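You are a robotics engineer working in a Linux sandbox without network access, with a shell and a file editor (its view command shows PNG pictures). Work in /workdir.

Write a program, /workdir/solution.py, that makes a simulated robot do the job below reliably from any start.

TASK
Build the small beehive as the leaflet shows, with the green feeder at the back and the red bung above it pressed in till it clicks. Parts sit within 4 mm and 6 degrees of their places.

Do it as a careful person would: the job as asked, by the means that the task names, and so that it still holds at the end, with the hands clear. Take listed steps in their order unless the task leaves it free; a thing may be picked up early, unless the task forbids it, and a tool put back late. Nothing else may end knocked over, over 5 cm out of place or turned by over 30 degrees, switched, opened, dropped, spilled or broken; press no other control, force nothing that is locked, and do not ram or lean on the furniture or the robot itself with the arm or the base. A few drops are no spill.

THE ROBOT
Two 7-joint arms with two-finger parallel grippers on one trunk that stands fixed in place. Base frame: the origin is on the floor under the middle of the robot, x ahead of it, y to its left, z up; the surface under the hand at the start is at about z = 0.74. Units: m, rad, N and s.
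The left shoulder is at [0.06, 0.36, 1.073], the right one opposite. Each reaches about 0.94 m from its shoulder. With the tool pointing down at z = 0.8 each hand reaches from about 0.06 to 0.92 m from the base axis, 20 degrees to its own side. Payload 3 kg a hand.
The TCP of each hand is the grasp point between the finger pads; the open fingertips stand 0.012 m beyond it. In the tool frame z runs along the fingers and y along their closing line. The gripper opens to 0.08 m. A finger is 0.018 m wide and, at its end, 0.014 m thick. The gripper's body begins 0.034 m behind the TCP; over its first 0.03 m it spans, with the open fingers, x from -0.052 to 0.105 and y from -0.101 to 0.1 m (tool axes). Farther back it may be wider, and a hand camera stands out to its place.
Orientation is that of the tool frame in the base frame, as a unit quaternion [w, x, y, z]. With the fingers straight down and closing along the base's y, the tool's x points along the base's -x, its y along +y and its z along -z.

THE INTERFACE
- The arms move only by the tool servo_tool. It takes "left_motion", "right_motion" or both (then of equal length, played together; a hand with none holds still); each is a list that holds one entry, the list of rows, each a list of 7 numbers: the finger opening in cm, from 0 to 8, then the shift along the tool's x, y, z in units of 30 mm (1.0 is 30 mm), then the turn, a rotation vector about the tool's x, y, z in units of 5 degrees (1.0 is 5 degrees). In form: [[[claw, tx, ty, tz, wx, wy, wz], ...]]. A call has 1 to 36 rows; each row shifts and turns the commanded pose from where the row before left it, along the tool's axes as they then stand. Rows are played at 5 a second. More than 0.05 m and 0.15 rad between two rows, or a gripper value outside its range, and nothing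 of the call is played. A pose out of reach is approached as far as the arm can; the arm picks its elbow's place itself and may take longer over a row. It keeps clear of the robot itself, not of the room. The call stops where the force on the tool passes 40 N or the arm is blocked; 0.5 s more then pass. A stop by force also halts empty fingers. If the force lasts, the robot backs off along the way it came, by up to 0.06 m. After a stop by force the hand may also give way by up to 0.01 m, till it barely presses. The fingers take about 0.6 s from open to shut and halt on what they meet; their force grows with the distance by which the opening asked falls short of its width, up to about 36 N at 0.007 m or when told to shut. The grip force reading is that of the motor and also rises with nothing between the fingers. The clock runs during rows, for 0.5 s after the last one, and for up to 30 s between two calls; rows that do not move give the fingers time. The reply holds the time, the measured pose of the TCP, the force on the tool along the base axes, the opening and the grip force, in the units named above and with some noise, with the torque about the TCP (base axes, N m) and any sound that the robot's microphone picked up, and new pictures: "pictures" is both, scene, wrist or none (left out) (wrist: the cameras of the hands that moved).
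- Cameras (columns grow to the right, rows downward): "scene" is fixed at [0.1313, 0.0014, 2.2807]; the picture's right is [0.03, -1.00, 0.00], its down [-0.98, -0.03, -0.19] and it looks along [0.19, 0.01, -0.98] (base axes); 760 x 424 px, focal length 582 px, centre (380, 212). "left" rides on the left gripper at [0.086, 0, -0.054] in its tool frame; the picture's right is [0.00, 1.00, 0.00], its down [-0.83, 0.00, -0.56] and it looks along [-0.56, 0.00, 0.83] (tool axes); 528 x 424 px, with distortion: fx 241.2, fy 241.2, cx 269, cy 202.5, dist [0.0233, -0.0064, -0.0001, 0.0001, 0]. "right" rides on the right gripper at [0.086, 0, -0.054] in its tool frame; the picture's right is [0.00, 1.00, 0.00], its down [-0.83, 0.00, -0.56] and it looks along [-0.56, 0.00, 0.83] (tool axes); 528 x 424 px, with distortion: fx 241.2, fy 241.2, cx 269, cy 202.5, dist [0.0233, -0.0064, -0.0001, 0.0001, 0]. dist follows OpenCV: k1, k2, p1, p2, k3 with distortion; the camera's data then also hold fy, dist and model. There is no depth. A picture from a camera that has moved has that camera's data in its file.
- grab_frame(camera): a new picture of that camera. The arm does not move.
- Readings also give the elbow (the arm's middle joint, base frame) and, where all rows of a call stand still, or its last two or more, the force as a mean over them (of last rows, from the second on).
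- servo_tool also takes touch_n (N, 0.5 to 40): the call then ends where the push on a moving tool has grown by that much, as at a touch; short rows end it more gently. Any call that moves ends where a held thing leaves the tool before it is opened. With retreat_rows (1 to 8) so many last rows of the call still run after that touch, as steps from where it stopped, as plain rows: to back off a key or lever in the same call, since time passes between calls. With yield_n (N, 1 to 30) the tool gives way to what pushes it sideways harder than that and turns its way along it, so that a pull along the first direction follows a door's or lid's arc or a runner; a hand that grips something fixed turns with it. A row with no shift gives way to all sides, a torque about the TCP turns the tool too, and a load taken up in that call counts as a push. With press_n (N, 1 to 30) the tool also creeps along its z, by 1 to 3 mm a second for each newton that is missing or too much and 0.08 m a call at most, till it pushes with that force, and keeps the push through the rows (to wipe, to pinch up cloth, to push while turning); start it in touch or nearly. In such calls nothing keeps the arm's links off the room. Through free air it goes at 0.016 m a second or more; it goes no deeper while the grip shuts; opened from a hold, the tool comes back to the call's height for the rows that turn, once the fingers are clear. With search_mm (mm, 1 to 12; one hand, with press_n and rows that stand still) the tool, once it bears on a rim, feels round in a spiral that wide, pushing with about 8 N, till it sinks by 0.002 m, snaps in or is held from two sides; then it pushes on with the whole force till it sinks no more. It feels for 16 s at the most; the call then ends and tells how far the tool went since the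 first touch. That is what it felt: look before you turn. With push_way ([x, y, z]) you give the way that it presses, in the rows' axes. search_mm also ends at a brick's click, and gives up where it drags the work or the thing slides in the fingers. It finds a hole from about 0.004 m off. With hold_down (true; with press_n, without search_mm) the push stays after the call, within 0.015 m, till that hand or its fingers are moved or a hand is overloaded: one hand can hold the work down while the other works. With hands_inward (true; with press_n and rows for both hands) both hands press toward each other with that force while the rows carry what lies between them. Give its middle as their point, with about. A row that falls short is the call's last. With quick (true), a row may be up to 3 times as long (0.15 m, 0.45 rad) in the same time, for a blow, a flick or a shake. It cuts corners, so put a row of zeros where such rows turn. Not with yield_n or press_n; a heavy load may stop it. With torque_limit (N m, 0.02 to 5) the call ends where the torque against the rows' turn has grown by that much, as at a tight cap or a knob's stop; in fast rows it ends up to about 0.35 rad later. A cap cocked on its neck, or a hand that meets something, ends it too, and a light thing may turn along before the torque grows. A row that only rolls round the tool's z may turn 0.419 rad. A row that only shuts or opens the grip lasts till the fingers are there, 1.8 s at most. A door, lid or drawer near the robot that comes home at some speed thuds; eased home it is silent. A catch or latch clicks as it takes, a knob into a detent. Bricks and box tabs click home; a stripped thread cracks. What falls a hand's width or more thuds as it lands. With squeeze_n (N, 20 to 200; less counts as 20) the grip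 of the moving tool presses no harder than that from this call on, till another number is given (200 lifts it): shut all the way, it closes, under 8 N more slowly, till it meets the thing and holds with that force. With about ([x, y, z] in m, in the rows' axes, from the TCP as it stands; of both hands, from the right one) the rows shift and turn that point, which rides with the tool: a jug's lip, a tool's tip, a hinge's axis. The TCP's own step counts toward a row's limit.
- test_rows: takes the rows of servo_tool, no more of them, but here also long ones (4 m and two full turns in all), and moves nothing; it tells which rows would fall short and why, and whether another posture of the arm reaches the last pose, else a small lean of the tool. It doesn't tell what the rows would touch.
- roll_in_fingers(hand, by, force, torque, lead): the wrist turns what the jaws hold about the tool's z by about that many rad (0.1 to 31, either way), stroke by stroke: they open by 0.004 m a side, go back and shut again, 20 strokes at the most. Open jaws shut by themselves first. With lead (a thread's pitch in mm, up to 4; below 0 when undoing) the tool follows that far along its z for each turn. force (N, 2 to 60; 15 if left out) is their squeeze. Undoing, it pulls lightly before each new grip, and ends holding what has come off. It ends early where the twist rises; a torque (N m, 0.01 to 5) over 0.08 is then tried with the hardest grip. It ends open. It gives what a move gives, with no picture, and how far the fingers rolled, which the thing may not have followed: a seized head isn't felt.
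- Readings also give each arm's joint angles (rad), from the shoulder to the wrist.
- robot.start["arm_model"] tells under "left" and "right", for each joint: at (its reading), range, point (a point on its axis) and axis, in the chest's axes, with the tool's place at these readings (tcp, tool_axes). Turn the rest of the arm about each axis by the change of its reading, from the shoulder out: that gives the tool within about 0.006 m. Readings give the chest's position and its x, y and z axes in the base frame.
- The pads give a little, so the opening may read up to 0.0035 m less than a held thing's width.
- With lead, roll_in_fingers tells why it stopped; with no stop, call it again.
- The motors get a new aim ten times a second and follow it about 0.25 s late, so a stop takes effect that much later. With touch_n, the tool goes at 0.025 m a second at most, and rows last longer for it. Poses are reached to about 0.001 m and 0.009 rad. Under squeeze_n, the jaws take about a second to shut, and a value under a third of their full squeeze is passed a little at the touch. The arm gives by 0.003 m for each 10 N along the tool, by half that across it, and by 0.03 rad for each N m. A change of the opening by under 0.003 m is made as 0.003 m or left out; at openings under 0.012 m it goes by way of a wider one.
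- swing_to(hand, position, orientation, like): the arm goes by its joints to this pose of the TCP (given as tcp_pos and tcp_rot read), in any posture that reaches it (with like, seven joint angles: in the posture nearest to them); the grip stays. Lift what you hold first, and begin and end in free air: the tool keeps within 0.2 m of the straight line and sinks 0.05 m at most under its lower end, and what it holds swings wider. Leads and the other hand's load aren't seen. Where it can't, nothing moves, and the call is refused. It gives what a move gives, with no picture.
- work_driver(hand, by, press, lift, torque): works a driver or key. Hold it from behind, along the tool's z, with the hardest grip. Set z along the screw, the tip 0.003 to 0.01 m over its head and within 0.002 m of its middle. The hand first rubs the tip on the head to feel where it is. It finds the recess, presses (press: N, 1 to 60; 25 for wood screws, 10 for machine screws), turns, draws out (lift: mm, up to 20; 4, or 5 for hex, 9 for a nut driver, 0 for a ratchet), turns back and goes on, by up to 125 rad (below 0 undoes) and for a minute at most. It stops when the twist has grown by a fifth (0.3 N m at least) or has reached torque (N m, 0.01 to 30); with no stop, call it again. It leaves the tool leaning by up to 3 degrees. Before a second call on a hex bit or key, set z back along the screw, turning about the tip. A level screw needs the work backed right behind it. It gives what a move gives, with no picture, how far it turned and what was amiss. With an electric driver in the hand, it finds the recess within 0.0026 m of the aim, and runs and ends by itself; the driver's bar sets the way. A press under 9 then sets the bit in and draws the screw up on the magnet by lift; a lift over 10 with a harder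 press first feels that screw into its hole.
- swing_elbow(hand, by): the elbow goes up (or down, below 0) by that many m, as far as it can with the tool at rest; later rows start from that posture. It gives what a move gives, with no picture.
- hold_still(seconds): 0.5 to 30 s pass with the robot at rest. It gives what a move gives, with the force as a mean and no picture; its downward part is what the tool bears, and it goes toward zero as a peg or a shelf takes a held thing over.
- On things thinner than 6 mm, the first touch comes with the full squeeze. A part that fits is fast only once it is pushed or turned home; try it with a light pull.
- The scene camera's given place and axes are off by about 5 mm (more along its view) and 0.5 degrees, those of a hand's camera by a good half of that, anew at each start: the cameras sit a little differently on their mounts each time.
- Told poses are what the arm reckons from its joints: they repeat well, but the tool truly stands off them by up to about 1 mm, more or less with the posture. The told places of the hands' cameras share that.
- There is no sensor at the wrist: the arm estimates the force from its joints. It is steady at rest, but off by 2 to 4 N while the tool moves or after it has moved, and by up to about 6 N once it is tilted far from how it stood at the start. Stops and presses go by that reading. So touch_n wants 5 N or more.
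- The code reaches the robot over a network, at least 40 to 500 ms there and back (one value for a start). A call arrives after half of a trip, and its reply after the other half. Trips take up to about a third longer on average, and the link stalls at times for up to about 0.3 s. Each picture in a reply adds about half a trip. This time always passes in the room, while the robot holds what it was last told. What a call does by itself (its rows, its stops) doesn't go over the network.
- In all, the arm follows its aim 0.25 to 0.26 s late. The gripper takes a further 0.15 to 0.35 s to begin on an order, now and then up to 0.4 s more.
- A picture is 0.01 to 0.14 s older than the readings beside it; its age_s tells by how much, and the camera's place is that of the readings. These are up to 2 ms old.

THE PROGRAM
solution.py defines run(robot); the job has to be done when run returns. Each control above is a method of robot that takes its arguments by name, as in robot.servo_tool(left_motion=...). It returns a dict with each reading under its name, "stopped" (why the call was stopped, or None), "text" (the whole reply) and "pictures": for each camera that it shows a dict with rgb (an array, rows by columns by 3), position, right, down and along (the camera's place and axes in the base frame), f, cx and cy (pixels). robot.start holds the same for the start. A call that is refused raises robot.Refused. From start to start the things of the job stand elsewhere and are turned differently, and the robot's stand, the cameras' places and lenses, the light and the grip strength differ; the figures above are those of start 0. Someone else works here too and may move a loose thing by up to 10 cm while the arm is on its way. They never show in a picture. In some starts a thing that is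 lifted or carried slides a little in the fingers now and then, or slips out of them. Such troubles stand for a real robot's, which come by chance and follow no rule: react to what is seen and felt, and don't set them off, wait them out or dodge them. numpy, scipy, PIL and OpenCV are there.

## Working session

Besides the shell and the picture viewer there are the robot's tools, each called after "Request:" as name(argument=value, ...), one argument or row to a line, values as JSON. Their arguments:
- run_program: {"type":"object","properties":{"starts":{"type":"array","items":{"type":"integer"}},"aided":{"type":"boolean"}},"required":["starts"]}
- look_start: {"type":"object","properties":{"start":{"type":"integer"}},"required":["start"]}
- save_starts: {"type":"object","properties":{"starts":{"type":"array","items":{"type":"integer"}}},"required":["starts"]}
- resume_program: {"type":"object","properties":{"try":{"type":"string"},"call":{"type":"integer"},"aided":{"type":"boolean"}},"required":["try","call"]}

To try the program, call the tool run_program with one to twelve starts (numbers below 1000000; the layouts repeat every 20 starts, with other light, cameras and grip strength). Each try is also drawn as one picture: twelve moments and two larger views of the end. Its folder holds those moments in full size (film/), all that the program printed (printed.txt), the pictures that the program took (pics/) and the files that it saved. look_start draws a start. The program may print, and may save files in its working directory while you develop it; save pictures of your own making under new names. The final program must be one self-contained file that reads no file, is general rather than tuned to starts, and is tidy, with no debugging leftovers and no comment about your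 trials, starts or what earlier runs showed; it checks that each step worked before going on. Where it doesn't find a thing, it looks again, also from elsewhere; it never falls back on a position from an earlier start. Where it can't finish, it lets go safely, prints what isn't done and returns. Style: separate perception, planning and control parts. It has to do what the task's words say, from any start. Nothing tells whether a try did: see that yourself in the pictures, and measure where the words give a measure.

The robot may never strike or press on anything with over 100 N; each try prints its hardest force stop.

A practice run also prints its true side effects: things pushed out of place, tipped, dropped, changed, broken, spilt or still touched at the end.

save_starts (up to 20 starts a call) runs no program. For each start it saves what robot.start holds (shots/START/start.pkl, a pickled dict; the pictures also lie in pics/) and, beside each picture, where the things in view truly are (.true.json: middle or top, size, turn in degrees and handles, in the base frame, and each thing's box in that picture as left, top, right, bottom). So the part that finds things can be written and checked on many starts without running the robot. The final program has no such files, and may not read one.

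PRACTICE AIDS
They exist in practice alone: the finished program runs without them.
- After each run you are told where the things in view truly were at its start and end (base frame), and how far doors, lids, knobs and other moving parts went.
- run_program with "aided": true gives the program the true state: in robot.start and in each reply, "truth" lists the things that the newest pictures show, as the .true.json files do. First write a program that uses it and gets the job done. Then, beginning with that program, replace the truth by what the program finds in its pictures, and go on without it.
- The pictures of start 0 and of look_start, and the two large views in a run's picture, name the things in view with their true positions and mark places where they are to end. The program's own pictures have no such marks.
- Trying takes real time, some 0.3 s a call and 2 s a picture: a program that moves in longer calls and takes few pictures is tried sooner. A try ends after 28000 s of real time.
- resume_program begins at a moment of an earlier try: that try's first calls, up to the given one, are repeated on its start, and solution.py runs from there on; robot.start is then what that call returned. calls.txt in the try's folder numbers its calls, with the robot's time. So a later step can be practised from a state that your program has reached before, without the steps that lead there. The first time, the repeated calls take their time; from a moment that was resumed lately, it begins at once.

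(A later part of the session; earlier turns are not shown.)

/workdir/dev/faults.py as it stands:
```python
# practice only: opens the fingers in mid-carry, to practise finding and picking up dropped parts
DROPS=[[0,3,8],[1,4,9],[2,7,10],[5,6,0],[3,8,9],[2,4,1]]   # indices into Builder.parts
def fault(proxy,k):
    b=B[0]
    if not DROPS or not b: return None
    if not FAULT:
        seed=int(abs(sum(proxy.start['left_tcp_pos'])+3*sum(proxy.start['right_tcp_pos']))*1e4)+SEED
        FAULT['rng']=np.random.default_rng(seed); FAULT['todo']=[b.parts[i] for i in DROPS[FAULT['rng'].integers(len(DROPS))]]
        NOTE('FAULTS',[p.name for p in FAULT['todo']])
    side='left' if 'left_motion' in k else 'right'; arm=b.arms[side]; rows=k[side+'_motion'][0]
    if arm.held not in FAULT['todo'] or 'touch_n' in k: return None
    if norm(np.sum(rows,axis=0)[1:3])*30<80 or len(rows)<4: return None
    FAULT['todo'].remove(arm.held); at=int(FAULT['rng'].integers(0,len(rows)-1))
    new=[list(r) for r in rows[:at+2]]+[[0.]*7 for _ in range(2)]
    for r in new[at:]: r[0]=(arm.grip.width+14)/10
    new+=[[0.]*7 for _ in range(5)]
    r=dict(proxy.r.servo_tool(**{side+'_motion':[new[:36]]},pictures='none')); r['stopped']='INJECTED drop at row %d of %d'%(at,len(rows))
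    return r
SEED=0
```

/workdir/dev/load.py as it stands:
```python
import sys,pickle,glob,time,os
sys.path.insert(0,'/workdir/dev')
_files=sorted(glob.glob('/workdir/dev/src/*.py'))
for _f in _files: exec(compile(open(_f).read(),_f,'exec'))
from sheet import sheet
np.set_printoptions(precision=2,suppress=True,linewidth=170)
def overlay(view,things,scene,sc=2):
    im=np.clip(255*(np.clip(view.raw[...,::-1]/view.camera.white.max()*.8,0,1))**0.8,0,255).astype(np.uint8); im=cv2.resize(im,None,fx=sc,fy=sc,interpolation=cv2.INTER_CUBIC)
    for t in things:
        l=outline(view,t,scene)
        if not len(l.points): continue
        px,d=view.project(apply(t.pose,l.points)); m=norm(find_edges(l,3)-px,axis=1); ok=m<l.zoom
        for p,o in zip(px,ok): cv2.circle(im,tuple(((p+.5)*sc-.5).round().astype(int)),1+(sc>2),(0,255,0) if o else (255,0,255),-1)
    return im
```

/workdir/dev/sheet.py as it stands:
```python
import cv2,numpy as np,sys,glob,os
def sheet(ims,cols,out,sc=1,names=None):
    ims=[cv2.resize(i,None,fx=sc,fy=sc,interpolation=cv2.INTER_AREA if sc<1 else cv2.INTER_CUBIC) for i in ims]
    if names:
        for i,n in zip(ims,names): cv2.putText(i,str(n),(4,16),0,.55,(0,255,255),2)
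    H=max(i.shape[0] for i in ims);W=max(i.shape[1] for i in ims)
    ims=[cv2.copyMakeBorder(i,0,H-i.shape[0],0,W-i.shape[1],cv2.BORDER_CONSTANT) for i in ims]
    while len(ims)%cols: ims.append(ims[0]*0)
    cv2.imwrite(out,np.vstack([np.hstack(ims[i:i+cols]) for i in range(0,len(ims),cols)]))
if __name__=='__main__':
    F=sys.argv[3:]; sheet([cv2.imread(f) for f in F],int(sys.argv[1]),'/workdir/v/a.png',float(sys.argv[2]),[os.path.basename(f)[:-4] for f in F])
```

```bash
cd /workdir/dev/src; cat f_job.py; cat ../harness.py
```

```text
# ==========================================================================================
# The job
# ==========================================================================================

class Builder:
    """Looks the table over and builds the hive, checking each part before the next."""

    # Targets (x, y toward the arm's own side), distance, heading and pitch of the first looks.
    SURVEY = (((480, 450), 400, 0, -25), ((560, 380), 400, 70, -25), ((780, 280), 420, 0, -5),
              ((500, 200), 380, -90, -15), ((560, 30), 380, -140, -15), ((420, 150), 340, -45, -30))
    ATTEMPTS = 8

    def __init__(self, robot):
        self.robot, self.world = robot, World()
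        self.arms = {side: Arm(robot, side) for side in ("left", "right")}
        self.planner = Planner({side: arm.reach for side, arm in self.arms.items()}, self.world)
        self.groups, self.parts = kit(self.world.table)
        self.floor, self.stand = self.groups[0][0], self.groups[2][0]
        self.stand_shift = np.zeros(3)

    def build(self):
        self.survey()
        for part in self.parts:
            self.persist(part, self.install)
        self.persist(self.stand, self.put_back)

    def persist(self, part, step):
        """Tries the step till it works; after any trouble, frees the hands and looks afresh."""
        for attempt in range(self.ATTEMPTS):
            try:
                if attempt:
                    self.free_hands()
                    self.find(part)
                return step(part)
            except Trouble as trouble:
                print(f"Trouble: {trouble}.")
        raise Trouble(f"gave up on the {part.name}")

    # ---- Getting about ----

    def other(self, arm):
        return next(other for other in self.arms.values() if other is not arm)

    def go(self, arm, goal):
        """Takes the hand to the goal, once the other arm is out of its way."""
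        other = self.other(arm)
        if min(distance_to_segment(other.middle, arm.middle, goal[:3, 3]),
               distance_to_segment(goal[:3, 3], other.reach.shoulder, other.middle)) < 195:
            if not other.held:
                self.park(other)
        self.travel(arm, goal)

    def travel(self, arm, goal):
        """Takes the hand up, across above everything, and down to the goal."""
        carried = [each.held for each in self.arms.values()]
        tops = [thing.heights.max() for thing in self.world.things if thing not in carried]
        safe = max(tops, default=self.world.table + LEAFLET_HEIGHT) + 20

        def above(pose):
            lowest = lowest_point(pose, arm.opening) - 10
            if arm.held:
                corners = apply(pose @ inv(arm.grip.pose), arm.held.shape.corners)
                lowest = min(lowest, corners[:, 2].min())
            return raised(pose, max(0.0, safe - lowest))

        stop = (above(arm.aim)[2, 3] > arm.aim[2, 3] + 5 and arm.move(above(arm.aim), stride=10)
                or arm.move(above(goal))
                or above(goal)[2, 3] > goal[2, 3] and arm.feel(goal))
        if stop:
            raise Trouble(f"the {arm.side} hand met something on its way")

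    def park(self, arm):
        parking = tool_pose((350, 580 * arm.reach.sign, self.world.table + 340), 0)
        if norm(arm.pose[:3, 3] - parking[:3, 3]) > 20:
            self.travel(arm, parking)
        if arm.wound_up and not arm.held:
            arm.unwind()

    # ---- Looking ----

    def snap(self, arm):
        picture = self.robot.grab_frame(camera=arm.side)["pictures"][arm.side]
        return View(picture, arm.camera, [arm.hand, self.other(arm).hand])

    def view_from(self, arm, pose):
        """A picture from that pose, or from as near to it as the arm gets."""
        if norm(offset(arm.pose, pose)) > 25:
            with suppress(OutOfReach):
                self.travel(arm, pose)
        return self.snap(arm)

    def side_view(self, arm):
        """A picture of the hive from that arm's side."""
        target = apply(self.floor.pose, np.array([0, 0, 120]))
        pose = self.planner.viewpoint(arm.side, target, 400, 12, -70 * arm.reach.sign)
        return self.view_from(arm, pose)

    def look_over_table(self, arm, variant=0):
        """Pictures of the arm's half of the table; each variant takes them from other places."""
        sign, views = arm.reach.sign, []
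        for each in (self.other(arm), arm):
            self.park(each)
        for (x, y), distance, heading, pitch in self.SURVEY:
            views.append(self.view_from(arm, viewpoint(
                (x, sign * y, self.world.table + 30), distance + 20 * variant,
                sign * (heading - 25 * variant), pitch)))
        self.park(arm)
        return views

    def look_round(self, arm, place):
        """Pictures of a place from three sides."""
        target = np.r_[place[:2], self.world.table + 50]
        self.park(self.other(arm))
        arm.opening = 80
        outward = bearing(target - arm.reach.shoulder) - 45 * arm.reach.sign
        return [self.view_from(arm, self.planner.viewpoint(arm.side, target, 360, -5, outward + by))
                for by in (-110, 0, 110)]

    def survey(self):
        """Finds all things on the table, looking again from elsewhere if some are missing."""
        for variant in range(3):
            views = []
            for arm in self.arms.values():
                own = self.look_over_table(arm, variant)
                arm.camera.balance(own)
                views += own
            unseen = self.world.discover(self.groups, views)
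            needed = [t.name for t in unseen if isinstance(t, Part) or t is self.floor]
            if not needed:
                self.world.things = [thing for thing in self.world.things if thing not in unseen]
                return
        raise Trouble("could not find: " + ", ".join(needed))

    def find(self, thing):
        """Looks afresh for a thing and its neighbours: where it was last, then everywhere."""
        free = [arm for arm in self.arms.values() if not arm.held]
        nearest = min(free, key=lambda arm: norm(arm.reach.shoulder - thing.middle))
        views = self.look_round(nearest, thing.middle)
        if not self.recognise(thing, views, 230):
            views += [view for arm in free for view in self.look_over_table(arm)]
            if not self.recognise(thing, views, 2000):
                raise Trouble(f"the {thing.name} is nowhere to be seen")

    def recognise(self, thing, views, radius):
        """Corrects the places of the thing and of its neighbours; True if it is seen."""
        world = self.world
        carried = [arm.held for arm in self.arms.values()]
        for root in world.things:
            if (not root.carrier and root is not thing and root not in carried
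                    and norm(root.middle - thing.middle) < 250):
                world.locate(root, views, None) or world.locate(root, views, 130)
        if thing is self.floor or thing is self.stand:
            return world.locate(thing, views, radius)
        seats = [thing.pose, thing.home, *(pose for pose, _ in thing.rests)]
        seats = [seat for seat in seats if norm((seat - thing.pose)[:2, 3]) < 100]
        if not world.locate_fallen(thing, views, radius, seats):
            return False
        thing.carrier = next((carrier for pose, carrier in [(thing.home, self.floor), *thing.rests]
                              if norm((pose - thing.pose)[:3, 3]) < 30), None)
        return True

    def gauge_hive(self, arm, tool):
        """Measures the hive with the empty hand, from above that pose of the tool."""
        arm.opening = 80
        for _ in range(3):
            before = self.floor.pose
            self.go(arm, raised(tool, 90))
            if self.world.measure_hive(self.floor, [self.snap(arm)]) >= World.FOUND:
                return
            self.find(self.floor)
            tool = self.floor.pose @ inv(before) @ tool
        raise Trouble("the hive could not be measured")

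    # ---- Taking and leaving a part ----

    def approach(self, part, choose):
        """Hovers over the part till a close look agrees with the plan that `choose` makes."""
        for _ in range(5):
            grasp = choose()
            arm, planned = self.arms[grasp.side], part.pose
            arm.opening = 80
            if arm.wound_up:
                self.park(arm)
            self.go(arm, raised(part.pose @ grasp.grip.pose, 125))
            if not self.world.locate(part, [self.snap(arm)], 130):
                part.failed_grips.append((arm.side, grasp.grip))
                raise Trouble(f"the {part.name} is not where it was")
            if norm(offset(planned, part.pose)) < 5:
                return arm, grasp.grip
        raise Trouble(f"the {part.name} was never twice in the same place")

    def seize(self, arm, part, grip, opening):
        """Closes the hovering hand on the part, and checks the grip by feel and by sight."""
        tool = part.pose @ grip.pose
        slips = np.r_[-96:-19:4, 20:97:4] if part.shape.period and not part.carrier else ()
        part.failed_grips.append((arm.side, grip))
        arm.set_fingers(opening)
        if arm.feel(tool @ shift(z=-22)) or arm.feel(tool):
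            problem = "the hand met something on its way"
        else:
            arm.set_fingers(0)
            centred = inv(grip.pose)
            centred[[0, 2], 3] = (inv(arm.pose) @ part.pose)[[0, 2], 3]
            part.pose = arm.pose @ centred
            if abs(arm.width - grip.width) > 2.5:
                problem = f"the fingers closed to {arm.width:.0f} mm"
            elif (self.world.measure_grip(part, arm.pose, [self.snap(arm)], slips=slips) < 0.4
                  or norm((part.pose - arm.pose @ centred)[:2, 3]) > 10):
                problem = "it is not seen in the fingers as it should be"
            else:
                part.pose = arm.pose @ centred
                part.failed_grips.pop()
                return arm.hold(part, grip)
        part.pose = tool @ inv(grip.pose)
        arm.set_fingers(opening)
        arm.move(arm.aim @ shift(z=-40), stride=8)
        raise Trouble(f"could not take the {part.name}: {problem}")

    def let_go(self, arm):
        """Opens the hand and draws it back along the fingers."""
        arm.held = None
        arm.set_fingers(arm.grip.opening)
        arm.move(arm.aim @ shift(z=-40), stride=8)

    def choose_grasp(self, part):
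        """Plans how to take the part, first sliding things apart if there is no room."""
        for _ in range(3):
            if grasp := self.planner.grasp(part):
                return grasp
            self.slide(lambda: self.planner.room_for(part))
        raise Trouble(f"there is no way to take the {part.name}")

    def take(self, part):
        """Lifts the part; returns the arm that holds it by a grip fit for seating it."""
        if part.handling.hides:
            grasp = self.choose_grasp(part)
            placing = self.planner.placing(grasp.side, part, grasp.grip)
            self.gauge_hive(self.arms[grasp.side], part.home @ placing.symmetry @ grasp.grip.pose)
        arm, grip = self.approach(part, lambda: self.choose_grasp(part))
        rest = part.pose, part.carrier
        self.seize(arm, part, grip, grip.opening)
        if part.carrier is not self.floor:
            part.rests.append(rest)
        part.carrier = None
        if arm.feel(raised(arm.aim, 25), force=20):
            raise Trouble(f"the {part.name} caught on something")
        return arm if self.planner.placing(arm.side, part, grip) else self.hand_over(arm, part, grip)

    def hand_over(self, giver, part, grip):
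        """Passes a part that lay on its side to the other hand, which takes it by its top."""
        taker, plan = self.other(giver), self.planner.handover(giver.side, part, grip)
        if not plan:
            raise Trouble(f"the {part.name} cannot be passed from hand to hand")
        self.park(taker)
        self.travel(giver, plan.pose @ giver.grip.pose)
        taker.opening = 80
        taker.move(part.pose @ plan.grasp.grip.pose @ shift(z=-110))
        views = [self.snap(giver), self.snap(taker)]
        if self.world.measure_grip(part, giver.pose, views, turns=range(-30, 31, 3)) < 0.4:
            raise Trouble(f"the {part.name} is not seen in the fingers")
        giver.hold(part, giver.grip)
        self.seize(taker, part, plan.grasp.grip, plan.grasp.grip.width + Planner.HANDOVER_OPENING)
        self.let_go(giver)
        giver.move(giver.aim @ shift(z=-70))
        self.park(giver)
        return taker

    def free_hands(self):
        """Sets a held part down where it has lain before, or else straight down."""
        for arm in self.arms.values():
            if part := arm.held:
                goal = raised(arm.aim, self.world.table - part.heights.min())
                for tool in (pose @ arm.grip.pose for pose, _ in part.rests):
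                    if lean_cost(tool) + arm.reach.column_strain(tool, 130) < np.inf:
                        goal = tool
                        self.go(arm, raised(goal, part.handling.entry + 16))
                        break
                arm.feel(raised(goal, -1), force=7)
                self.let_go(arm)

    # ---- Making room ----

    def slide(self, plan):
        """Slides a thing over the table as `plan` says."""
        def choose():
            nonlocal slide
            if not (slide := plan()):
                raise Trouble("there is no room to move things apart")
            return slide.grasp

        slide = None
        choose()
        part = slide.part
        arm, grip = self.approach(part, choose)
        start, step = part.pose, offset(slide.way[0], slide.way[-1]) * 8 / 7
        self.seize(arm, part, grip, grip.opening)
        arm.held = None
        try:
            arm.feel(start @ motion(step) @ arm.grip.pose, force=20)
        finally:
            self.world.shove(part, arm.pose @ inv(arm.grip.pose))
            if part is self.stand:
                self.stand_shift += part.pose[:3, 3] - start[:3, 3]
            self.let_go(arm)

    def put_back(self, stand):
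        """Undoes the slides of the frame stand, as far as there is room."""
        if norm(self.stand_shift) > 15:
            self.slide(lambda: next(self.planner.slides(
                stand, [shift(*-share * self.stand_shift) @ stand.pose
                        for share in (1.0, 0.85, 0.7, 0.5)]), None))

    # ---- Seating a part ----

    def check_hive(self, arm, part, view):
        """Corrects the hive's place while the arm holds the part over it; False if it had moved."""
        if part.handling.hides:
            view = self.side_view(self.other(arm))
            if self.world.has_moved(part, view):
                raise Trouble(f"the {part.name} is not held as it should be")
            if not self.world.has_moved(self.floor, view):
                return True
        elif self.world.measure_hive(self.floor, [view]) >= World.FOUND:
            return True
        self.find(self.floor)
        return False

    def line_up(self, arm, part, height, turns):
        """Holds the part that far above its seat and measures both; returns how to seat it."""
        for _ in range(5):
            placing = self.planner.placing(arm.side, part, arm.grip)
            if not placing:
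                raise Trouble(f"the {part.name} cannot be seated as it is held")
            goal = raised(part.home @ placing.symmetry, height)
            if norm(goal[:2, 3] - part.pose[:2, 3]) > 15:
                self.go(arm, goal @ arm.grip.pose)
            else:
                arm.feel(goal @ arm.grip.pose)
            view = self.snap(arm)
            if self.world.measure_grip(part, arm.pose, [view], turns=turns) < 0.4:
                raise Trouble(f"the {part.name} is not seen in the fingers")
            arm.hold(part, arm.grip)
            if not self.check_hive(arm, part, view):
                height = part.handling.entry + 16
            elif norm(offset(raised(part.home @ placing.symmetry, height), part.pose)) < 10:
                return self.planner.placing(arm.side, part, arm.grip) or placing
        raise Trouble(f"the {part.name} could not be lined up with its seat")

    def seat(self, arm, part):
        """Lowers the held part into its seat, again and a little aside if it hangs up.

        One that keeps hanging up close above its seat is left there for the chamfers to guide.
        """
        handling, height, turns = part.handling, part.handling.entry + 16, ()
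        for aside in ((0, 0), (0, 0), (1, 0), (-1, 0), (0, 1), (0, -1), None):
            placing = self.line_up(arm, part, height, turns)
            tool = part.home @ shift(*aside or ()) @ placing.symmetry @ arm.grip.pose
            if not arm.feel(raised(tool, handling.snug + 4), force=7):
                arm.feel(raised(tool, placing.short or -1.0), force=7)
            allowed = placing.short + (9 if handling is BUNG else 4.5) if aside else 21
            height = arm.pose[2, 3] - tool[2, 3]
            NOTE("  lowered", part.name, offset(tool, arm.pose), placing.short)
            turns = (4, -4, 8, -8) if part.shape.period else ()
            if height < allowed:
                self.world.measure_grip(part, arm.pose, [self.snap(arm)], turns=turns)
                if part.is_over_home(4, allowed + 1):
                    return
                arm.hold(part, arm.grip)
            height = max(height, handling.snug) + 14
            arm.feel(raised(arm.aim, height - arm.pose[2, 3] + tool[2, 3]), force=20)
        raise Trouble(f"the {part.name} would not go into its seat")

    def inspect(self, arm, part, pose):
        """Looks from above and from the side how a part lies that should be at this pose."""
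        arm.opening = 80
        self.go(arm, raised(arm.aim, 80))
        views = [self.snap(arm), self.side_view(self.other(arm))]
        part.pose, part.carrier = pose, self.floor
        self.world.measure_hive(self.floor, views)
        if self.world.measure_landed(part, views, [part.pose]) < 0.4:
            raise Trouble(f"the {part.name} is not seen in its place")

    def press(self, part):
        """Presses the part home with the closed fingertips."""
        side, tool = self.planner.pressing(part)
        arm = self.arms[side]
        arm.opening = 0
        self.go(arm, raised(tool, 25))
        clicked = arm.feel(raised(tool, -3), force=6) and arm.press_till_click()
        arm.move(raised(tool, 40), stride=5)
        self.inspect(arm, part, part.home)
        if not clicked and not part.is_over_home(2, 2):
            raise Trouble(f"the {part.name} did not click")

    def install(self, part):
        """Brings the part from wherever it is into its place."""
        pressed = part.handling is BUNG
        leeway = (5, 11) if pressed else (3, 4)
        if not part.is_over_home(*leeway):
            arm = self.take(part)
            self.seat(arm, part)
            self.let_go(arm)
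            self.inspect(arm, part, raised(part.home, 5 if pressed else 0))
        if pressed and part.is_over_home(*leeway):
            self.press(part)
        if not part.is_over_home(3, 4):
            raise Trouble(f"the {part.name} does not sit in its place")
        part.seated, part.carrier = True, self.floor

    def withdraw(self):
        """Lets go of anything still held and takes both hands clear."""
        for _ in range(3):
            with suppress(Trouble):
                self.free_hands()
                for arm in self.arms.values():
                    self.park(arm)
                return


def run(robot):
    builder = Builder(robot)
    try:
        builder.build()
        print("The hive is built.")
    except Trouble as trouble:
        left = [part.name for part in builder.parts if not part.seated]
        print(f"Stopped: {trouble}. Not done: {', '.join(left) or 'putting the frame stand back'}.")
    finally:
        builder.withdraw()
"""dev wrapper: logs calls, truth and perception results to log.txt; pickles perception inputs"""
import sys,pickle,glob,time,copy,traceback,os
for _f in sorted(glob.glob('/workdir/dev/src/*.py')): exec(compile(open(_f).read(),_f,'exec'))
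np.set_printoptions(precision=1,suppress=True,linewidth=200)
LOG=None; N=[0,0.0]; TR={}; B=[None]
def NOTE(*a): print('%3d %4.0f'%tuple(N),*[round(x,2) if isinstance(x,float) else x for x in a],file=LOG,flush=True)
_print=print
def print(*a,**k):
    _print(*a,**k)
    if 'file' not in k: NOTE('PRINT',*a)
FAULT={}
exec(open('/workdir/dev/faults.py').read())
class Proxy:
    def __init__(s,r): s.r=r; s.start=r.start; s.Refused=r.Refused; s.hist=[]
    def __getattr__(s,n):
        def f(**k):
            r=(n=='servo_tool' and fault(s,k)) or getattr(s.r,n)(**k); N[0]+=1; N[1]=r.get('time',N[1])
            if n=='servo_tool' and (r['stopped'] and 'as much as was asked' not in r['stopped'] or 'heard' in r['text']):
                h='left' if 'left_motion' in k else 'right'
                NOTE('  stop',h,str(r['stopped']).split(';')[0][:150].replace('the force on the tool changed by as much as was asked','TOUCH'),r[h+'_tcp_pos'],r[h+'_contact_force'],re.findall('heard: .*',r['text']))
            if 'out of reach' in r.get('text',''): NOTE('  short',re.findall('.*out of reach.*',r['text']))
            if n=='swing_to': NOTE('  swing',r[k['hand']+'_joint angles'],r['stopped'])
            s.hist.append((N[0],n,{a:b for a,b in r.items() if a not in('pictures','text')},[(a.side,a.held.name) for a in B[0].arms.values() if a.held] if B[0] else []))
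            return r
        return f
def wrapm(cls,name,after):
    f=getattr(cls,name)
    def g(self,*a,**k):
        t=time.process_time(); r=f(self,*a,**k); after(self,r,time.process_time()-t,*a,**k); return r
    setattr(cls,name,g)
def dump(tag,w,views,**k):
    V=[dict(raw=np.clip(v.raw,0,255).round().astype(np.uint8),pose=v.pose,told=v.told,lens=v.lens,white=v.camera.white,hands=[(h.shape.solids[-1].corners[:,1].min()*2+5,h.pose) for h in v.hands]) for v in views]
    os.makedirs('d',exist_ok=True)
    pickle.dump(dict(views=V,things=[(t.name,t.pose,t.carrier and t.carrier.name) for t in w.things],**k),open('d/%03d_%s.pkl'%(N[0],tag),'wb'))
def a_loc(w,r,t,thing,views,radius,**k):
    if len(views)>6: return
    NOTE('locate',thing.name,r,w.support(w.group(thing),views),thing.middle,round(bearing(thing.pose[:2,0]),1),'%.1fs'%t); dump('loc',w,views,i=w.things.index(thing))
wrapm(World,'locate',a_loc)
def wrapd(cls,name,tag,what):
    f=getattr(cls,name)
    def g(w,part,*a,**k):
        t=time.process_time(); before=[x.pose for x in w.things]; p0=part.pose; views=a[1] if tag=='held' else a[0]; r=f(w,part,*a,**k)
        NOTE(tag,part.name,r,*what(w,part,p0,*a),'%.1fs'%(time.process_time()-t)); dump(tag,w,views,i=w.things.index(part),before=before,tool=a[0] if tag=='held' else None,args=a[1:] if tag=='fallen' else None); return r
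    setattr(cls,name,g)
wrapd(World,'measure_grip','held',lambda w,p,p0,tool,v:[offset(np.eye(4),inv(tool)@p.pose@inv(p0)@tool)])
wrapd(World,'measure_hive','hive',lambda w,p,p0,v:[offset(p0,p.pose),w.group(p)[-1].name,w.group(p)[-1].middle])
def _miss(p):
    return min((offset(p.home@s,p.pose) for s in p.shape.symmetries()),key=lambda o:abs(o[5]))
wrapd(World,'measure_landed','landed',lambda w,p,p0,*a:[_miss(p)])
wrapd(World,'locate_fallen','fallen',lambda w,p,p0,*a:[p.middle,round(slant(p.pose))])
wrapm(World,'discover',lambda w,r,t,g,v:NOTE('discover',[x.name for x in r],w.table,[offset(np.eye(4),a.camera.mount) for a in B[0].arms.values()],'%.0fs'%t,'table',w.table_outline.reshape(-1,2).min(0),w.table_outline.reshape(-1,2).max(0)))
wrapm(Planner,'grasp',lambda p,r,t,part:NOTE('plan',part.name,r and (r.side,round(float(r.cost),1),r.grip.pose[:3,3],round(180-slant(r.grip.pose))),'%.1fs'%t))
wrapm(Planner,'room_for',lambda p,r,t,part:NOTE('room',part.name,r and (r.part.name,r.grasp.side,r.grasp.grip.pose[:3,3],round(180-slant(r.grasp.grip.pose)),offset(r.part.pose,r.way[-1])),'%.1fs'%t))
_init=Builder.__init__
def init(s,r): _init(s,r); B[0]=s
Builder.__init__=init
_run=run
def run(robot):
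    global LOG
    LOG=open('log.txt','w'); p=Proxy(robot); t=time.time()
    try: _run(p)
    except BaseException: NOTE(traceback.format_exc()); raise
    finally: NOTE('END real %.0f'%(time.time()-t)); pickle.dump(p.hist,open('hist.pkl','wb'))
```

```bash
cd /workdir; cat dev/dump.py; grep -n -B8 -A6 "not held as it should" runs/020_start0/log.txt | head -90; ls runs/020_start0 | head -20; ls runs
```

```text
"""rebuild the world of a perception dump; usage: dump.py out cols scale files..."""
exec(open('/workdir/dev/load.py').read())
def rebuild(path):
    d=pickle.load(open(path,'rb')); w=World()
    groups,todo=kit(740.); allt=[t for g in groups for t in g]
    names=[t[0] for t in d['things']]
    pool=list(allt); w.things=[]
    for n,p,c in d['things']:
        t=next(t for t in pool if t.name==n); pool.remove(t); t.pose=p; w.things.append(t)
    for t,(n,p,c) in zip(w.things,d['things']): t.carrier=c and next(x for x in w.things if x.name==c)
    V=[]
    for v in d['views']:
        o=View.__new__(View); o.camera=Camera(); o.camera.white=v['white']; o.raw=v['raw'].astype(np.float32); o.pose=v['pose']; o.told=v['told']; o.lens=v['lens']; o.size=o.raw.shape[1::-1]; o._likeness={}
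        o.hands=[Thing('hand',hand_shape(round(abs(a)-29*2 if 0 else handw(a))),p) for a,p in v['hands']]
        V.append(o)
    return w,V,w.things[d['i']],d
def handw(a):  # a = 2*min y of last solid + 5
    return a
if __name__=='__main__':
    ims=[]
    for f in sys.argv[2:]:
        w,V,t,d=rebuild(f)
        for v in V:
            im=overlay(v,list({*w.group(t),t,*(w.group(t.receiver) if getattr(t,'receiver',None) and 'loc' not in f else [])}),w.things)
            px,_=v.project(t.middle[None]); c=np.clip(px[0]*2 if v is not V[0] or "held" not in f else np.array([528,300]),(320,260),(1056-320,848-260)).astype(int)
            im=im[c[1]-260:c[1]+260,c[0]-320:c[0]+320].copy(); cv2.putText(im,os.path.basename(f),(5,20),0,.6,(0,255,255),2); ims.append(im)
    n=int(sys.argv[1])
    while len(ims)%n: ims.append(ims[0]*0)
    cv2.imwrite('/workdir/v/a.png',np.vstack([np.hstack(ims[i:i+n]) for i in range(0,len(ims),n)]))
107-303  678 landed crown board 0.86 [-111.1  274.  -149.    -0.4    0.1   99.2] 2.9s
108-303  678 fallen crown board True [342.9  63.4 750.9] 0 5.1s
109-303  678 plan crown board ('left', 0.9, array([ 0. ,  0. , 21.1]), 12) 0.0s
110-305  690 hive floor 0.75 [ 0.   0.3 -0.   0.1  0.  -0.1] entrance block [721.  128.8 776.1] 0.5s
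111-305  690 plan crown board ('left', 0.9, array([ 0. ,  0. , 21.1]), 12) 0.0s
112-308  698 locate crown board True 0.77 [341.9  63.  751.2] -178.0 0.6s
113-315  711 held crown board 0.7 [-0.1  0.2 -0.2 -0.4 -0.1 -0.3] 0.4s
114-320  723 held crown board 0.76 [ 0.3 -0.2 -0.2 -0.   0.1 -0.2] 0.1s
115:322  728 PRINT Trouble: the crown board is not held as it should be.
116-337  768 locate frame stand True 0.66 [411.9 272.8 788.9] 5.0 0.2s
117-337  768 locate queen cage True 0.78 [ 330.6 -127.   767.2] -0.0 0.0s
118-337  768 landed crown board 0.88 [-110.6  273.1 -150.2   -0.6    0.3   99. ] 0.1s
119-337  768 fallen crown board True [343.4  64.  750.9] 0 2.2s
120-337  768 plan crown board ('left', 0.9, array([ 0. ,  0. , 21.1]), 12) 0.0s
121-339  778 hive floor 0.77 [ 0.5  0.1 -0.7  0.  -0.   0. ] entrance block [721.  129.3 775.4] 0.4s
122-339  778 plan crown board ('left', 0.9, array([ 0. ,  0. , 21.1]), 12) 0.0s
123-343  792 locate crown board True 0.77 [342.9  64.  751.1] -178.2 0.5s
124-350  804 held crown board 0.74 [-0.1  0.2 -0.4 -0.4 -0.   0.1] 0.6s
125-355  816 held crown board 0.85 [ 0.2 -0.2 -1.4 -0.1  0.2  0. ] 0.1s
126:357  821 PRINT Trouble: the crown board is not held as it should be.
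127-372  862 locate frame stand True 0.67 [412.1 273.4 788.9] 4.9 0.2s
128-372  862 locate queen cage True 0.86 [ 331.  -126.5  767.2] -0.0 0.1s
129-372  862 landed crown board 0.88 [-111.8  272.9 -149.3   -0.8    0.4   99.2] 0.1s
130-372  862 fallen crown board True [343.6  63.3 750.9] 0 2.1s
131-372  862 plan crown board ('left', 0.9, array([ 0. ,  0. , 21.1]), 12) 0.0s
132-374  872 hive floor 0.75 [ 0.3  0.  -0.2 -0.   0.   0.1] entrance block [721.  129.9 775.2] 0.6s
133-374  872 plan crown board ('left', 0.9, array([ 0. ,  0. , 21.1]), 12) 0.0s
134-376  883   swing [0.229, -0.822, -0.761, 2.58, -0.552, 1.271, -0.169] None
135-379  890 locate crown board True 0.75 [342.5  61.7 751.4] -178.1 0.5s
136-386  902 held crown board 0.75 [-0.1  0.2 -0.6 -0.3 -0.1  0.1] 0.4s
137-391  915 held crown board 0.77 [-0.  -0.2 -0.7 -0.1  0.1 -0.1] 0.1s
138:393  920 PRINT Trouble: the crown board is not held as it should be.
139-408  960 locate frame stand True 0.67 [412.2 271.5 788.7] 4.9 0.2s
140-408  960 locate queen cage True 0.87 [ 330.3 -128.4  767.4] 0.0 0.1s
141-408  960 landed crown board 0.87 [-111.7  273.2 -148.3   -0.2    0.3   98.9] 0.1s
142-408  960 fallen crown board True [343.4  63.5 750.9] 0 2.3s
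143-408  960 plan crown board ('left', 0.9, array([ 0. ,  0. , 21.1]), 12) 0.0s
144-410  970 hive floor 0.79 [-1.  -0.2  0.8  0.   0.  -0.2] entrance block [721.1 128.6 776. ] 0.5s
145-410  970 plan crown board ('left', 0.9, array([ 0. ,  0. , 21.1]), 12) 0.0s
146-413  978 locate crown board True 0.8 [342.4  63.4 751.5] -178.3 0.5s
147-420  991 held crown board 0.68 [ 0.1  0.2 -0.4 -0.3 -0.  -0.2] 0.4s
148-425 1003 held crown board 0.88 [ 0.  -0.4 -0.7  0.1  0.2 -0. ] 0.0s
149:427 1008 PRINT Trouble: the crown board is not held as it should be.
150-442 1049 locate frame stand True 0.67 [412.  271.6 788.8] 5.0 0.2s
151-442 1049 locate queen cage True 0.87 [ 330.2 -128.2  767.5] 0.0 0.1s
152-442 1049 landed crown board 0.89 [-111.4  273.6 -149.3   -0.4    0.2   99.1] 0.1s
153-442 1049 fallen crown board True [343.4  63.  750.9] 0 2.3s
154-442 1049 plan crown board ('left', 0.9, array([ 0. ,  0. , 21.1]), 12) 0.0s
155-444 1059 hive floor 0.76 [ 0.1 -0.2 -0.1 -0.1  0.   0. ] entrance block [721.2 128.7 776. ] 0.6s
156-444 1059 plan crown board ('left', 0.9, array([ 0. ,  0. , 21.1]), 12) 0.0s
157-447 1067 locate crown board True 0.74 [342.5  63.2 751.6] -178.1 0.5s
158-454 1080 held crown board 0.76 [-0.3  0.2 -0.5 -0.3 -0.3  0. ] 0.4s
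159-459 1092 held crown board 0.85 [-0.4 -0.  -0.5 -0.2 -0.1 -0. ] 0.1s
160:461 1097 PRINT Trouble: the crown board is not held as it should be.
161-476 1137 locate frame stand True 0.65 [412.1 271.8 788.8] 4.9 0.2s
162-476 1137 locate queen cage True 0.87 [ 330.3 -128.1  767.6] 0.0 0.1s
163-476 1137 landed crown board 0.88 [-110.2  273.7 -149.    -0.5    0.3   99. ] 0.1s
164-476 1137 fallen crown board True [343.3  64.3 750.9] 0 2.0s
165-476 1137 plan crown board ('left', 0.9, array([ 0. ,  0. , 21.1]), 12) 0.0s
166-478 1147 hive floor 0.75 [-0.1 -0.3  0.2 -0.  -0.   0.1] entrance block [721.5 128.7 776.3] 0.5s
167-478 1147 plan crown board ('left', 0.9, array([ 0. ,  0. , 21.1]), 12) 0.0s
168-481 1155 locate crown board True 0.79 [342.4  63.9 751.4] -178.2 0.5s
169-488 1167 held crown board 0.68 [ 0.2  0.3 -0.4 -0.3 -0.  -0.1] 0.4s
170-493 1180 held crown board 0.77 [ 0.2 -0.1 -0.7 -0.   0.1 -0. ] 0.1s
171:495 1184 PRINT Trouble: the crown board is not held as it should be.
172-510 1224 locate frame stand True 0.66 [412.3 272.  788.9] 4.9 0.2s
173-510 1224 locate queen cage True 0.87 [ 330.6 -127.8  767.7] 0.0 0.1s
174-510 1224 landed crown board 0.89 [-110.8  273.3 -149.2   -0.4    0.5   99.1] 0.1s
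175-510 1224 fallen crown board True [343.7  63.7 750.9] 0 2.0s
176-510 1224 plan crown board ('left', 0.9, array([ 0. ,  0. , 21.1]), 12) 0.0s
177-512 1234 hive floor 0.77 [ 0.1  0.4  0.   0.1  0.  -0. ] entrance block [721.1 128.8 776.1] 0.5s
178-512 1234 plan crown board ('left', 0.9, array([ 0. ,  0. , 21.1]), 12) 0.0s
179-515 1242 locate crown board True 0.77 [342.5  63.2 751.5] -178.1 0.4s
180-522 1254 held crown board 0.72 [ 0.2  0.2 -0.5 -0.2 -0.2  0.1] 0.4s
181-527 1266 held crown board 0.84 [ 0.  -0.2 -1.  -0.  -0.1  0. ] 0.1s
182:529 1271 PRINT Trouble: the crown board is not held as it should be.
183-529 1271 PRINT Stopped: gave up on the crown board. Not done: crown board, bung, queen cage, roof.
184-539 1302 END real 1366
calls.txt
d
film
film.png
hist.pkl
log.txt
pics
printed.txt
solution.py
002_start3
003_start3
004_start3
005_start3
006_start3
007_start3
008_start3
009_start3
010_start3
011_start0
011_start1
012_start11
012_start13
012_start14
012_start15
012_start18
012_start2
012_start4
012_start5
012_start6
012_start7
013_start0
014_start0
014_start1
014_start2
014_start5
014_start6
014_start7
015_start0
015_start1
015_start2
015_start3
015_start5
015_start6
015_start7
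015_start8
016_start2
017_start2
018_start0
018_start1
018_start10
018_start11
018_start12
018_start17
018_start2
018_start3
018_start4
018_start5
018_start6
018_start8
019_start27
019_start29
020_start0
020_start1
020_start13
020_start14
020_start15
020_start16
020_start18
020_start2
020_start5
020_start6
020_start7
020_start9
```

```bash
cd /workdir; ls runs/020_start0/pics | sed -n 1,200p | tr '\n' ' ' | cut -c1-2500; sed -n 318,324p runs/020_start0/calls.txt | cut -c1-200; cat dev/load.py; cat dev/t_moved.py
```

```text
000_left.json 000_left.png 000_right.json 000_right.png 000_scene.json 000_scene.png 006_left.json 006_left.png 009_left.json 009_left.png 011_left.json 011_left.png 014_left.json 014_left.png 016_left.json 016_left.png 020_left.json 020_left.png 025_right.json 025_right.png 028_right.json 028_right.png 030_right.json 030_right.png 033_right.json 033_right.png 035_right.json 035_right.png 039_right.json 039_right.png 046_left.json 046_left.png 054_left.json 054_left.png 061_left.json 061_left.png 065_left.json 065_left.png 072_left.json 072_left.png 074_right.json 074_right.png 077_left.json 077_left.png 079_left.json 079_left.png 087_left.json 087_left.png 096_left.json 096_left.png 099_left.json 099_left.png 101_left.json 101_left.png 104_left.json 104_left.png 106_left.json 106_left.png 114_left.json 114_left.png 120_left.json 120_left.png 122_right.json 122_right.png 125_left.json 125_left.png 132_left.json 132_left.png 133_right.json 133_right.png 135_left.json 135_left.png 143_left.json 143_left.png 149_left.json 149_left.png 152_left.json 152_left.png 158_left.json 158_left.png 159_right.json 159_right.png 161_left.json 161_left.png 169_left.json 169_left.png 174_left.json 174_left.png 178_left.json 178_left.png 184_left.json 184_left.png 185_right.json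 185_right.png 187_left.json 187_left.png 195_left.json 195_left.png 204_left.json 204_left.png 207_left.json 207_left.png 211_left.json 211_left.png 213_left.json 213_left.png 216_left.json 216_left.png 218_left.json 218_left.png 221_left.json 221_left.png 229_left.json 229_left.png 235_left.json 235_left.png 236_right.json 236_right.png 243_right.json 243_right.png 252_right.json 252_right.png 255_right.json 255_right.png 261_right.json 261_right.png 263_left.json 263_left.png 265_left.json 265_left.png 273_left.json 273_left.png 279_left.json 279_left.png 285_left.json 285_left.png 288_left.json 288_left.png 294_left.json 294_left.png 296_right.json 296_right.png 298_left.json 298_left.png 306_left.json 306_left.png 311_left.json 311_left.png 314_left.json 314_left.png 320_left.json 320_left.png 321_right.json 321_right.png 323_left.json 323_left.png 327_left.json 327_left.png 340_left.json 340_left.png 342_left.json 342_left.png 344_left.json 344_left.png 346_left.json 346_left.png 350_left.json 350_left.png 357_left.json 357_left.png 362_left.json 362_left.png 364_right.json 364_right.png 376_left.json 376_left.png 378_left.json 378_left.png 380_left.json 380_left.png 383_left.json 383_left.png 3
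318 721.8 s servo_tool
319 723.0 s servo_tool
320 723.2 s grab_frame
321 728.1 s servo_tool
322 728.3 s grab_frame
323 732.6 s servo_tool
324 733.7 s servo_tool
import sys,pickle,glob,time,os
sys.path.insert(0,'/workdir/dev')
_files=sorted(glob.glob('/workdir/dev/src/*.py'))
for _f in _files: exec(compile(open(_f).read(),_f,'exec'))
from sheet import sheet
np.set_printoptions(precision=2,suppress=True,linewidth=170)
def overlay(view,things,scene,sc=2):
    im=np.clip(255*(np.clip(view.raw[...,::-1]/view.camera.white.max()*.8,0,1))**0.8,0,255).astype(np.uint8); im=cv2.resize(im,None,fx=sc,fy=sc,interpolation=cv2.INTER_CUBIC)
    for t in things:
        l=outline(view,t,scene)
        if not len(l.points): continue
        px,d=view.project(apply(t.pose,l.points)); m=norm(find_edges(l,3)-px,axis=1); ok=m<l.zoom
        for p,o in zip(px,ok): cv2.circle(im,tuple(((p+.5)*sc-.5).round().astype(int)),1+(sc>2),(0,255,0) if o else (255,0,255),-1)
    return im
import sys; _a=sys.argv[1:]; __name__='x'
exec(open('/workdir/dev/dump.py').read())
R={}; t0=time.time()
for f in sorted(glob.glob('/workdir/runs/018_start*/d/*_held.pkl')):
    run=os.path.dirname(os.path.dirname(f)); n=int(os.path.basename(f)[:3])
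    if not any(os.path.exists('%s/d/%03d_loc.pkl'%(run,n-k)) for k in (7,8)): continue
    w,V,t,d=rebuild(f); p=d['before'][d['i']]; row=[]; X=turn(z=bearing(d['tool'][:2,1])-90)[:3,0]
    if not t.shape.period: continue
    for x in (0,47,-47,70,-70):
        t.pose=q=shift(*x*X)@p; s=w.measure_grip(t,d['tool'],V,slips=[k*a for k in range(20,100,4) for a in(1,-1)])
        row.append(abs((t.pose-q)[:3,3]@X)>8 or s<.4)
    R.setdefault(t.name,[]).append(row)
for k,v in R.items(): v=np.array(v); print(k,len(v),v.mean(0))
print((time.time()-t0)/5/sum(map(len,R.values())))
```

```bash
cd /workdir; python - <<'E'
import cv2,numpy as np
a=[cv2.imread('runs/020_start0/pics/%s.png'%n) for n in ('362_left','364_right')]
cv2.imwrite('v/a.png',cv2.resize(np.hstack(a),None,fx=1.5,fy=1.5))
E
cat dev/fallen.py | head -30; ls runs/020_start0/pics | sed -n 200,240p | tr '\n' ' '
```

```text
"""fallen.py runs... : each injected/real drop, where the part truly lay and what was found"""
import sys; _a=sys.argv[1:]; __name__='x'
exec(open('/workdir/dev/dump.py').read())
M={'floor':'hive floor','body':'hive body','feeder':'frame feeder','bung':'feed bung','roof':'hive roof'}
np.set_printoptions(precision=0); ims=[]
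for run in _a:
    H={h[0]:h for h in pickle.load(open(run+'/hist.pkl','rb'))}; seen=[]
    for f in sorted(glob.glob(run+'/d/*_fallen.pkl')):
        n=int(os.path.basename(f)[:3]); w,V,t,d=rebuild(f)
        T=[x for k in range(n-5,n+1) for x in H[k][2].get('truth',[]) if x['name']==M.get(t.name,t.name)]
        tr=min(T,key=lambda x:norm(np.array(x['centre'])*1000-t.middle)) if T else dict(centre=[0,0,0],tilt=-1)
        c=np.array(tr['centre'])*1000; key=(t.name,*(c//4),*(t.middle//5))
        if key in seen: continue
        seen.append(key); s=w.support([t],V)
        print(run[-7:],n,t.name,len(V),'true',c,tr.get('tilt'),'found err',t.middle-c,'tilt %d'%slant(t.pose),'sup %.2f'%s)
        if slant(t.pose)>5 or norm(t.middle-c)>3:
            v=max(V,key=lambda v:len(outline(v,t,w.things).points)); im=overlay(v,[t],w.things,2); h=150
            p=np.clip(v.project(t.middle[None])[0][0]*2,h,np.multiply(v.size,2)-h).astype(int); im=im[p[1]-h:p[1]+h,p[0]-h:p[0]+h].copy()
            cv2.putText(im,'%s:%d'%(run.split('start')[1],n),(5,20),0,.6,(0,255,255),2); ims.append(im)
while len(ims)%5: ims.append(ims[0]*0)
if ims: cv2.imwrite('/workdir/v/a.png',np.vstack([np.hstack(ims[i:i+5]) for i in range(0,len(ims),5)]))
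425_left.png 432_left.json 432_left.png 437_left.json 437_left.png 440_right.json 440_right.png 451_left.json 451_left.png 453_left.json 453_left.png 455_left.json 455_left.png 458_left.json 458_left.png 461_left.json 461_left.png 468_left.json 468_left.png 473_left.json 473_left.png 475_right.json 475_right.png 487_left.json 487_left.png 489_left.json 489_left.png 491_left.json 491_left.png 493_left.json 493_left.png 496_left.json 496_left.png 504_left.json 504_left.png 509_left.json 509_left.png 511_right.json 511_right.png 522_left.json 522_left.png 
```

View /workdir/v/a.png

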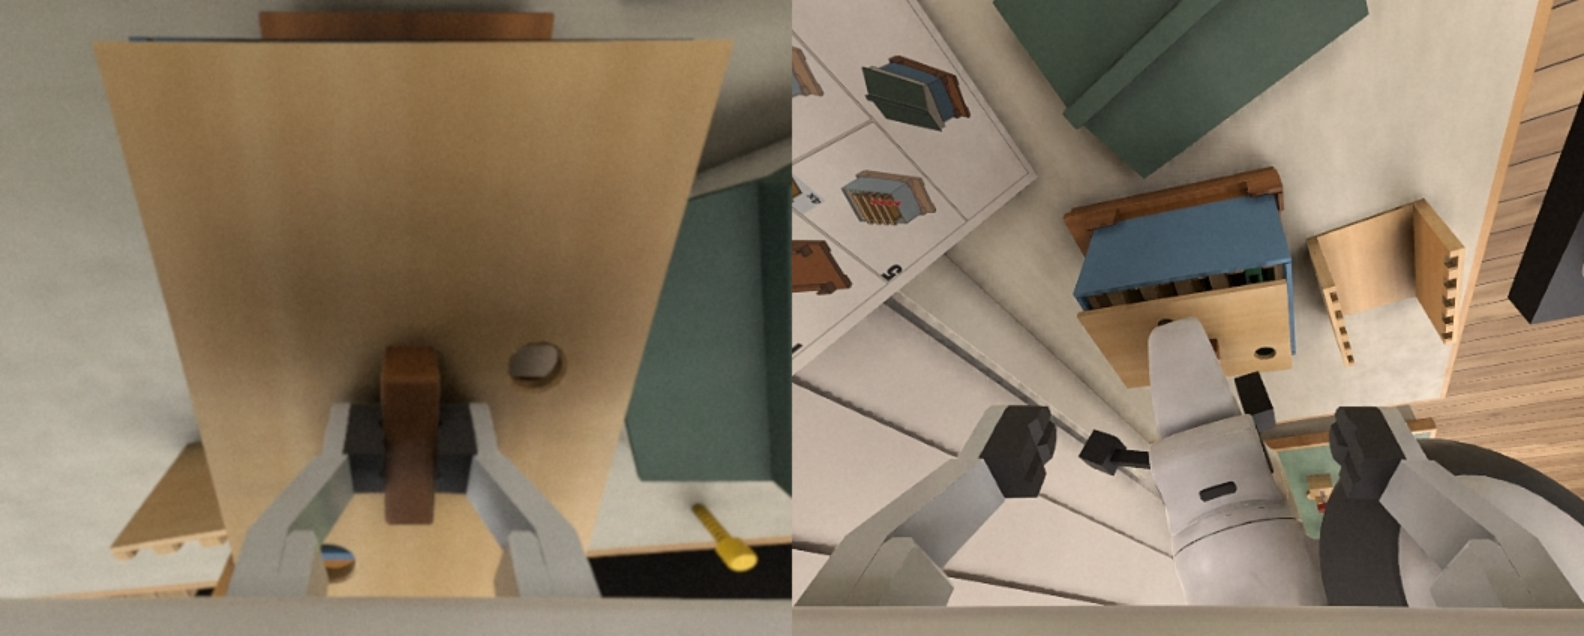

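```bash
cd /workdir/dev; time python t_moved.py; grep -h -c "" ../runs/018_start*/printed.txt | tr '\n' ' '; cat ../runs/01[5-9]_start*/printed.txt | sort | uniq -c | sort -rn | head -40
```

```text
entrance block 13 [0. 1. 1. 1. 1.]
body 13 [0.   1.   1.   1.   0.15]
feeder 12 [0.   1.   1.   0.83 1.  ]
comb frame 51 [0.02 0.96 1.   1.   0.9 ]
crown board 13 [0.   0.92 1.   0.92 1.  ]
roof 12 [0.   0.75 0.17 1.   0.17]
frame stand 2 [0. 1. 1. 1. 1.]
0.27921908025083875
2 3 1 1 2 1 3 3 1 1 2 2      13 The hive is built.
      9 Trouble: the queen cage is not where it was.
      8 Trouble: the crown board would not go into its seat.
      5 Trouble: there is no room to move things apart.
      5 Trouble: the queen cage is nowhere to be seen.
      5 Trouble: the comb frame slipped out of the fingers.
      5 Trouble: the bung cannot be seated as it is held.
      2 Trouble: the hand met something on its way down to the entrance block.
      2 Trouble: the entrance block cannot be seated as it is held.
      2 Trouble: the bung was never twice in the same place.
      2 Trouble: the body slipped out of the fingers.
      2 Trouble: could not take the body: the hand met something on its way.
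      2 Stopped: gave up on the queen cage. Not done: queen cage, roof.
      1 up [686.4 115.  941.1] [-1.3 -0.4 -0.8] 0.0  [619 148 901] y-92 t0 [687 116 901] y88 t6
      1 up [684.5 117.3 953.5] [-2.3  0.5 -2.7] 0.0  [688 120 905] y88 t9
      1 touch [686.4 118.5 924.2] [-1.5  0.   2. ] 0.0  [619 148 900] y-92 t0 [687 116 901] y88 t6
      1 touch [686.1 118.9 927.4] [-1.6  0.1  0.6] 0.0  [688 120 904] y88 t7
      1 touch [683.5 116.7 916.3] [-0.7  0.7  2.4] 26.2  [619 151 900] y-92 t0 [684 117 905] y86 t2
      1 touch 2.6 [683.4 116.7 916.4] [-1.5  0.4  2.7] 26.2  [684 117 905] y86 t2
      1 touch 2.0 [681.6 114.  917.1] [-1.5  0.2  0.4] 26.2  [686 117 905] y88 t8
      1 touch 1.4 [680.9 114.6 918. ] [-1.4 -0.1  1.8] 26.2  [685 118 905] y88 t8
      1 touch -2.0 [684.5 117.3 918.9] [-2.2 -0.4  1.1] 26.0  [688 120 905] y88 t9
      1 time: 498.4
      1 start [683.4 116.4 921.7] [-0.9  0.3  1.3] 26.2  [619 151 900] y-92 t0 [684 117 910] y86 t1
      1 search [686.2 116.2 911.4] [-4.2 -0.3  9.5] 26.2  [619 148 900] y-92 t0 [687 116 901] y88 t6
      1 right_tcp_rot: [0.093, -0.361, 0.927, 0.035]
      1 right_tcp_pos: [0.6862, 0.1162, 0.9114]
      1 right_mean force: [-0.2, -0.25, 8.33]
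      1 right_gripper_width: 0.0262
      1 right_ft_torque: [-0.09, -0.11, 0.03]
      1 right_contact_force: [-4.2, -0.3, 9.5]
      1 right_
      1 push [686.6 118.6 924.1] [-5.  -3.1 16.6] 0.0  [619 148 900] y-92 t0 [687 116 901] y88 t6
      1 push [686.6 118.6 924. ] [-6.1 -3.9 19.6] 0.0  [619 148 900] y-92 t0 [687 116 901] y88 t6
      1 push [686.5 118.5 924.2] [-3.  -1.4  9. ] 0.0  [619 148 900] y-92 t0 [687 116 901] y88 t6
      1 push [686.5 118.5 924.2] [-2.2 -0.6  6. ] 0.0  [619 148 900] y-92 t0 [687 116 901] y88 t6
      1 push [686.5 118.5 924.2] [-1.8 -0.3  4.4] 0.0  [619 148 900] y-92 t0 [687 116 901] y88 t6
      1 push [686.5 118.5 924.1] [-4.7 -2.7 15. ] 0.0  [619 148 900] y-92 t0 [687 116 901] y88 t6
      1 push [686.5 118.5 924.1] [-3.9 -2.1 12.1] 0.0  [619 148 900] y-92 t0 [687 116 901] y88 t6
      1 push [686.5 118.5 924.1] [-3.5 -1.7 10.5] 0.0  [619 148 900] y-92 t0 [687 116 901] y88 t6
real	2m42.591s
user	2m41.324s
sys	0m0.161s
```

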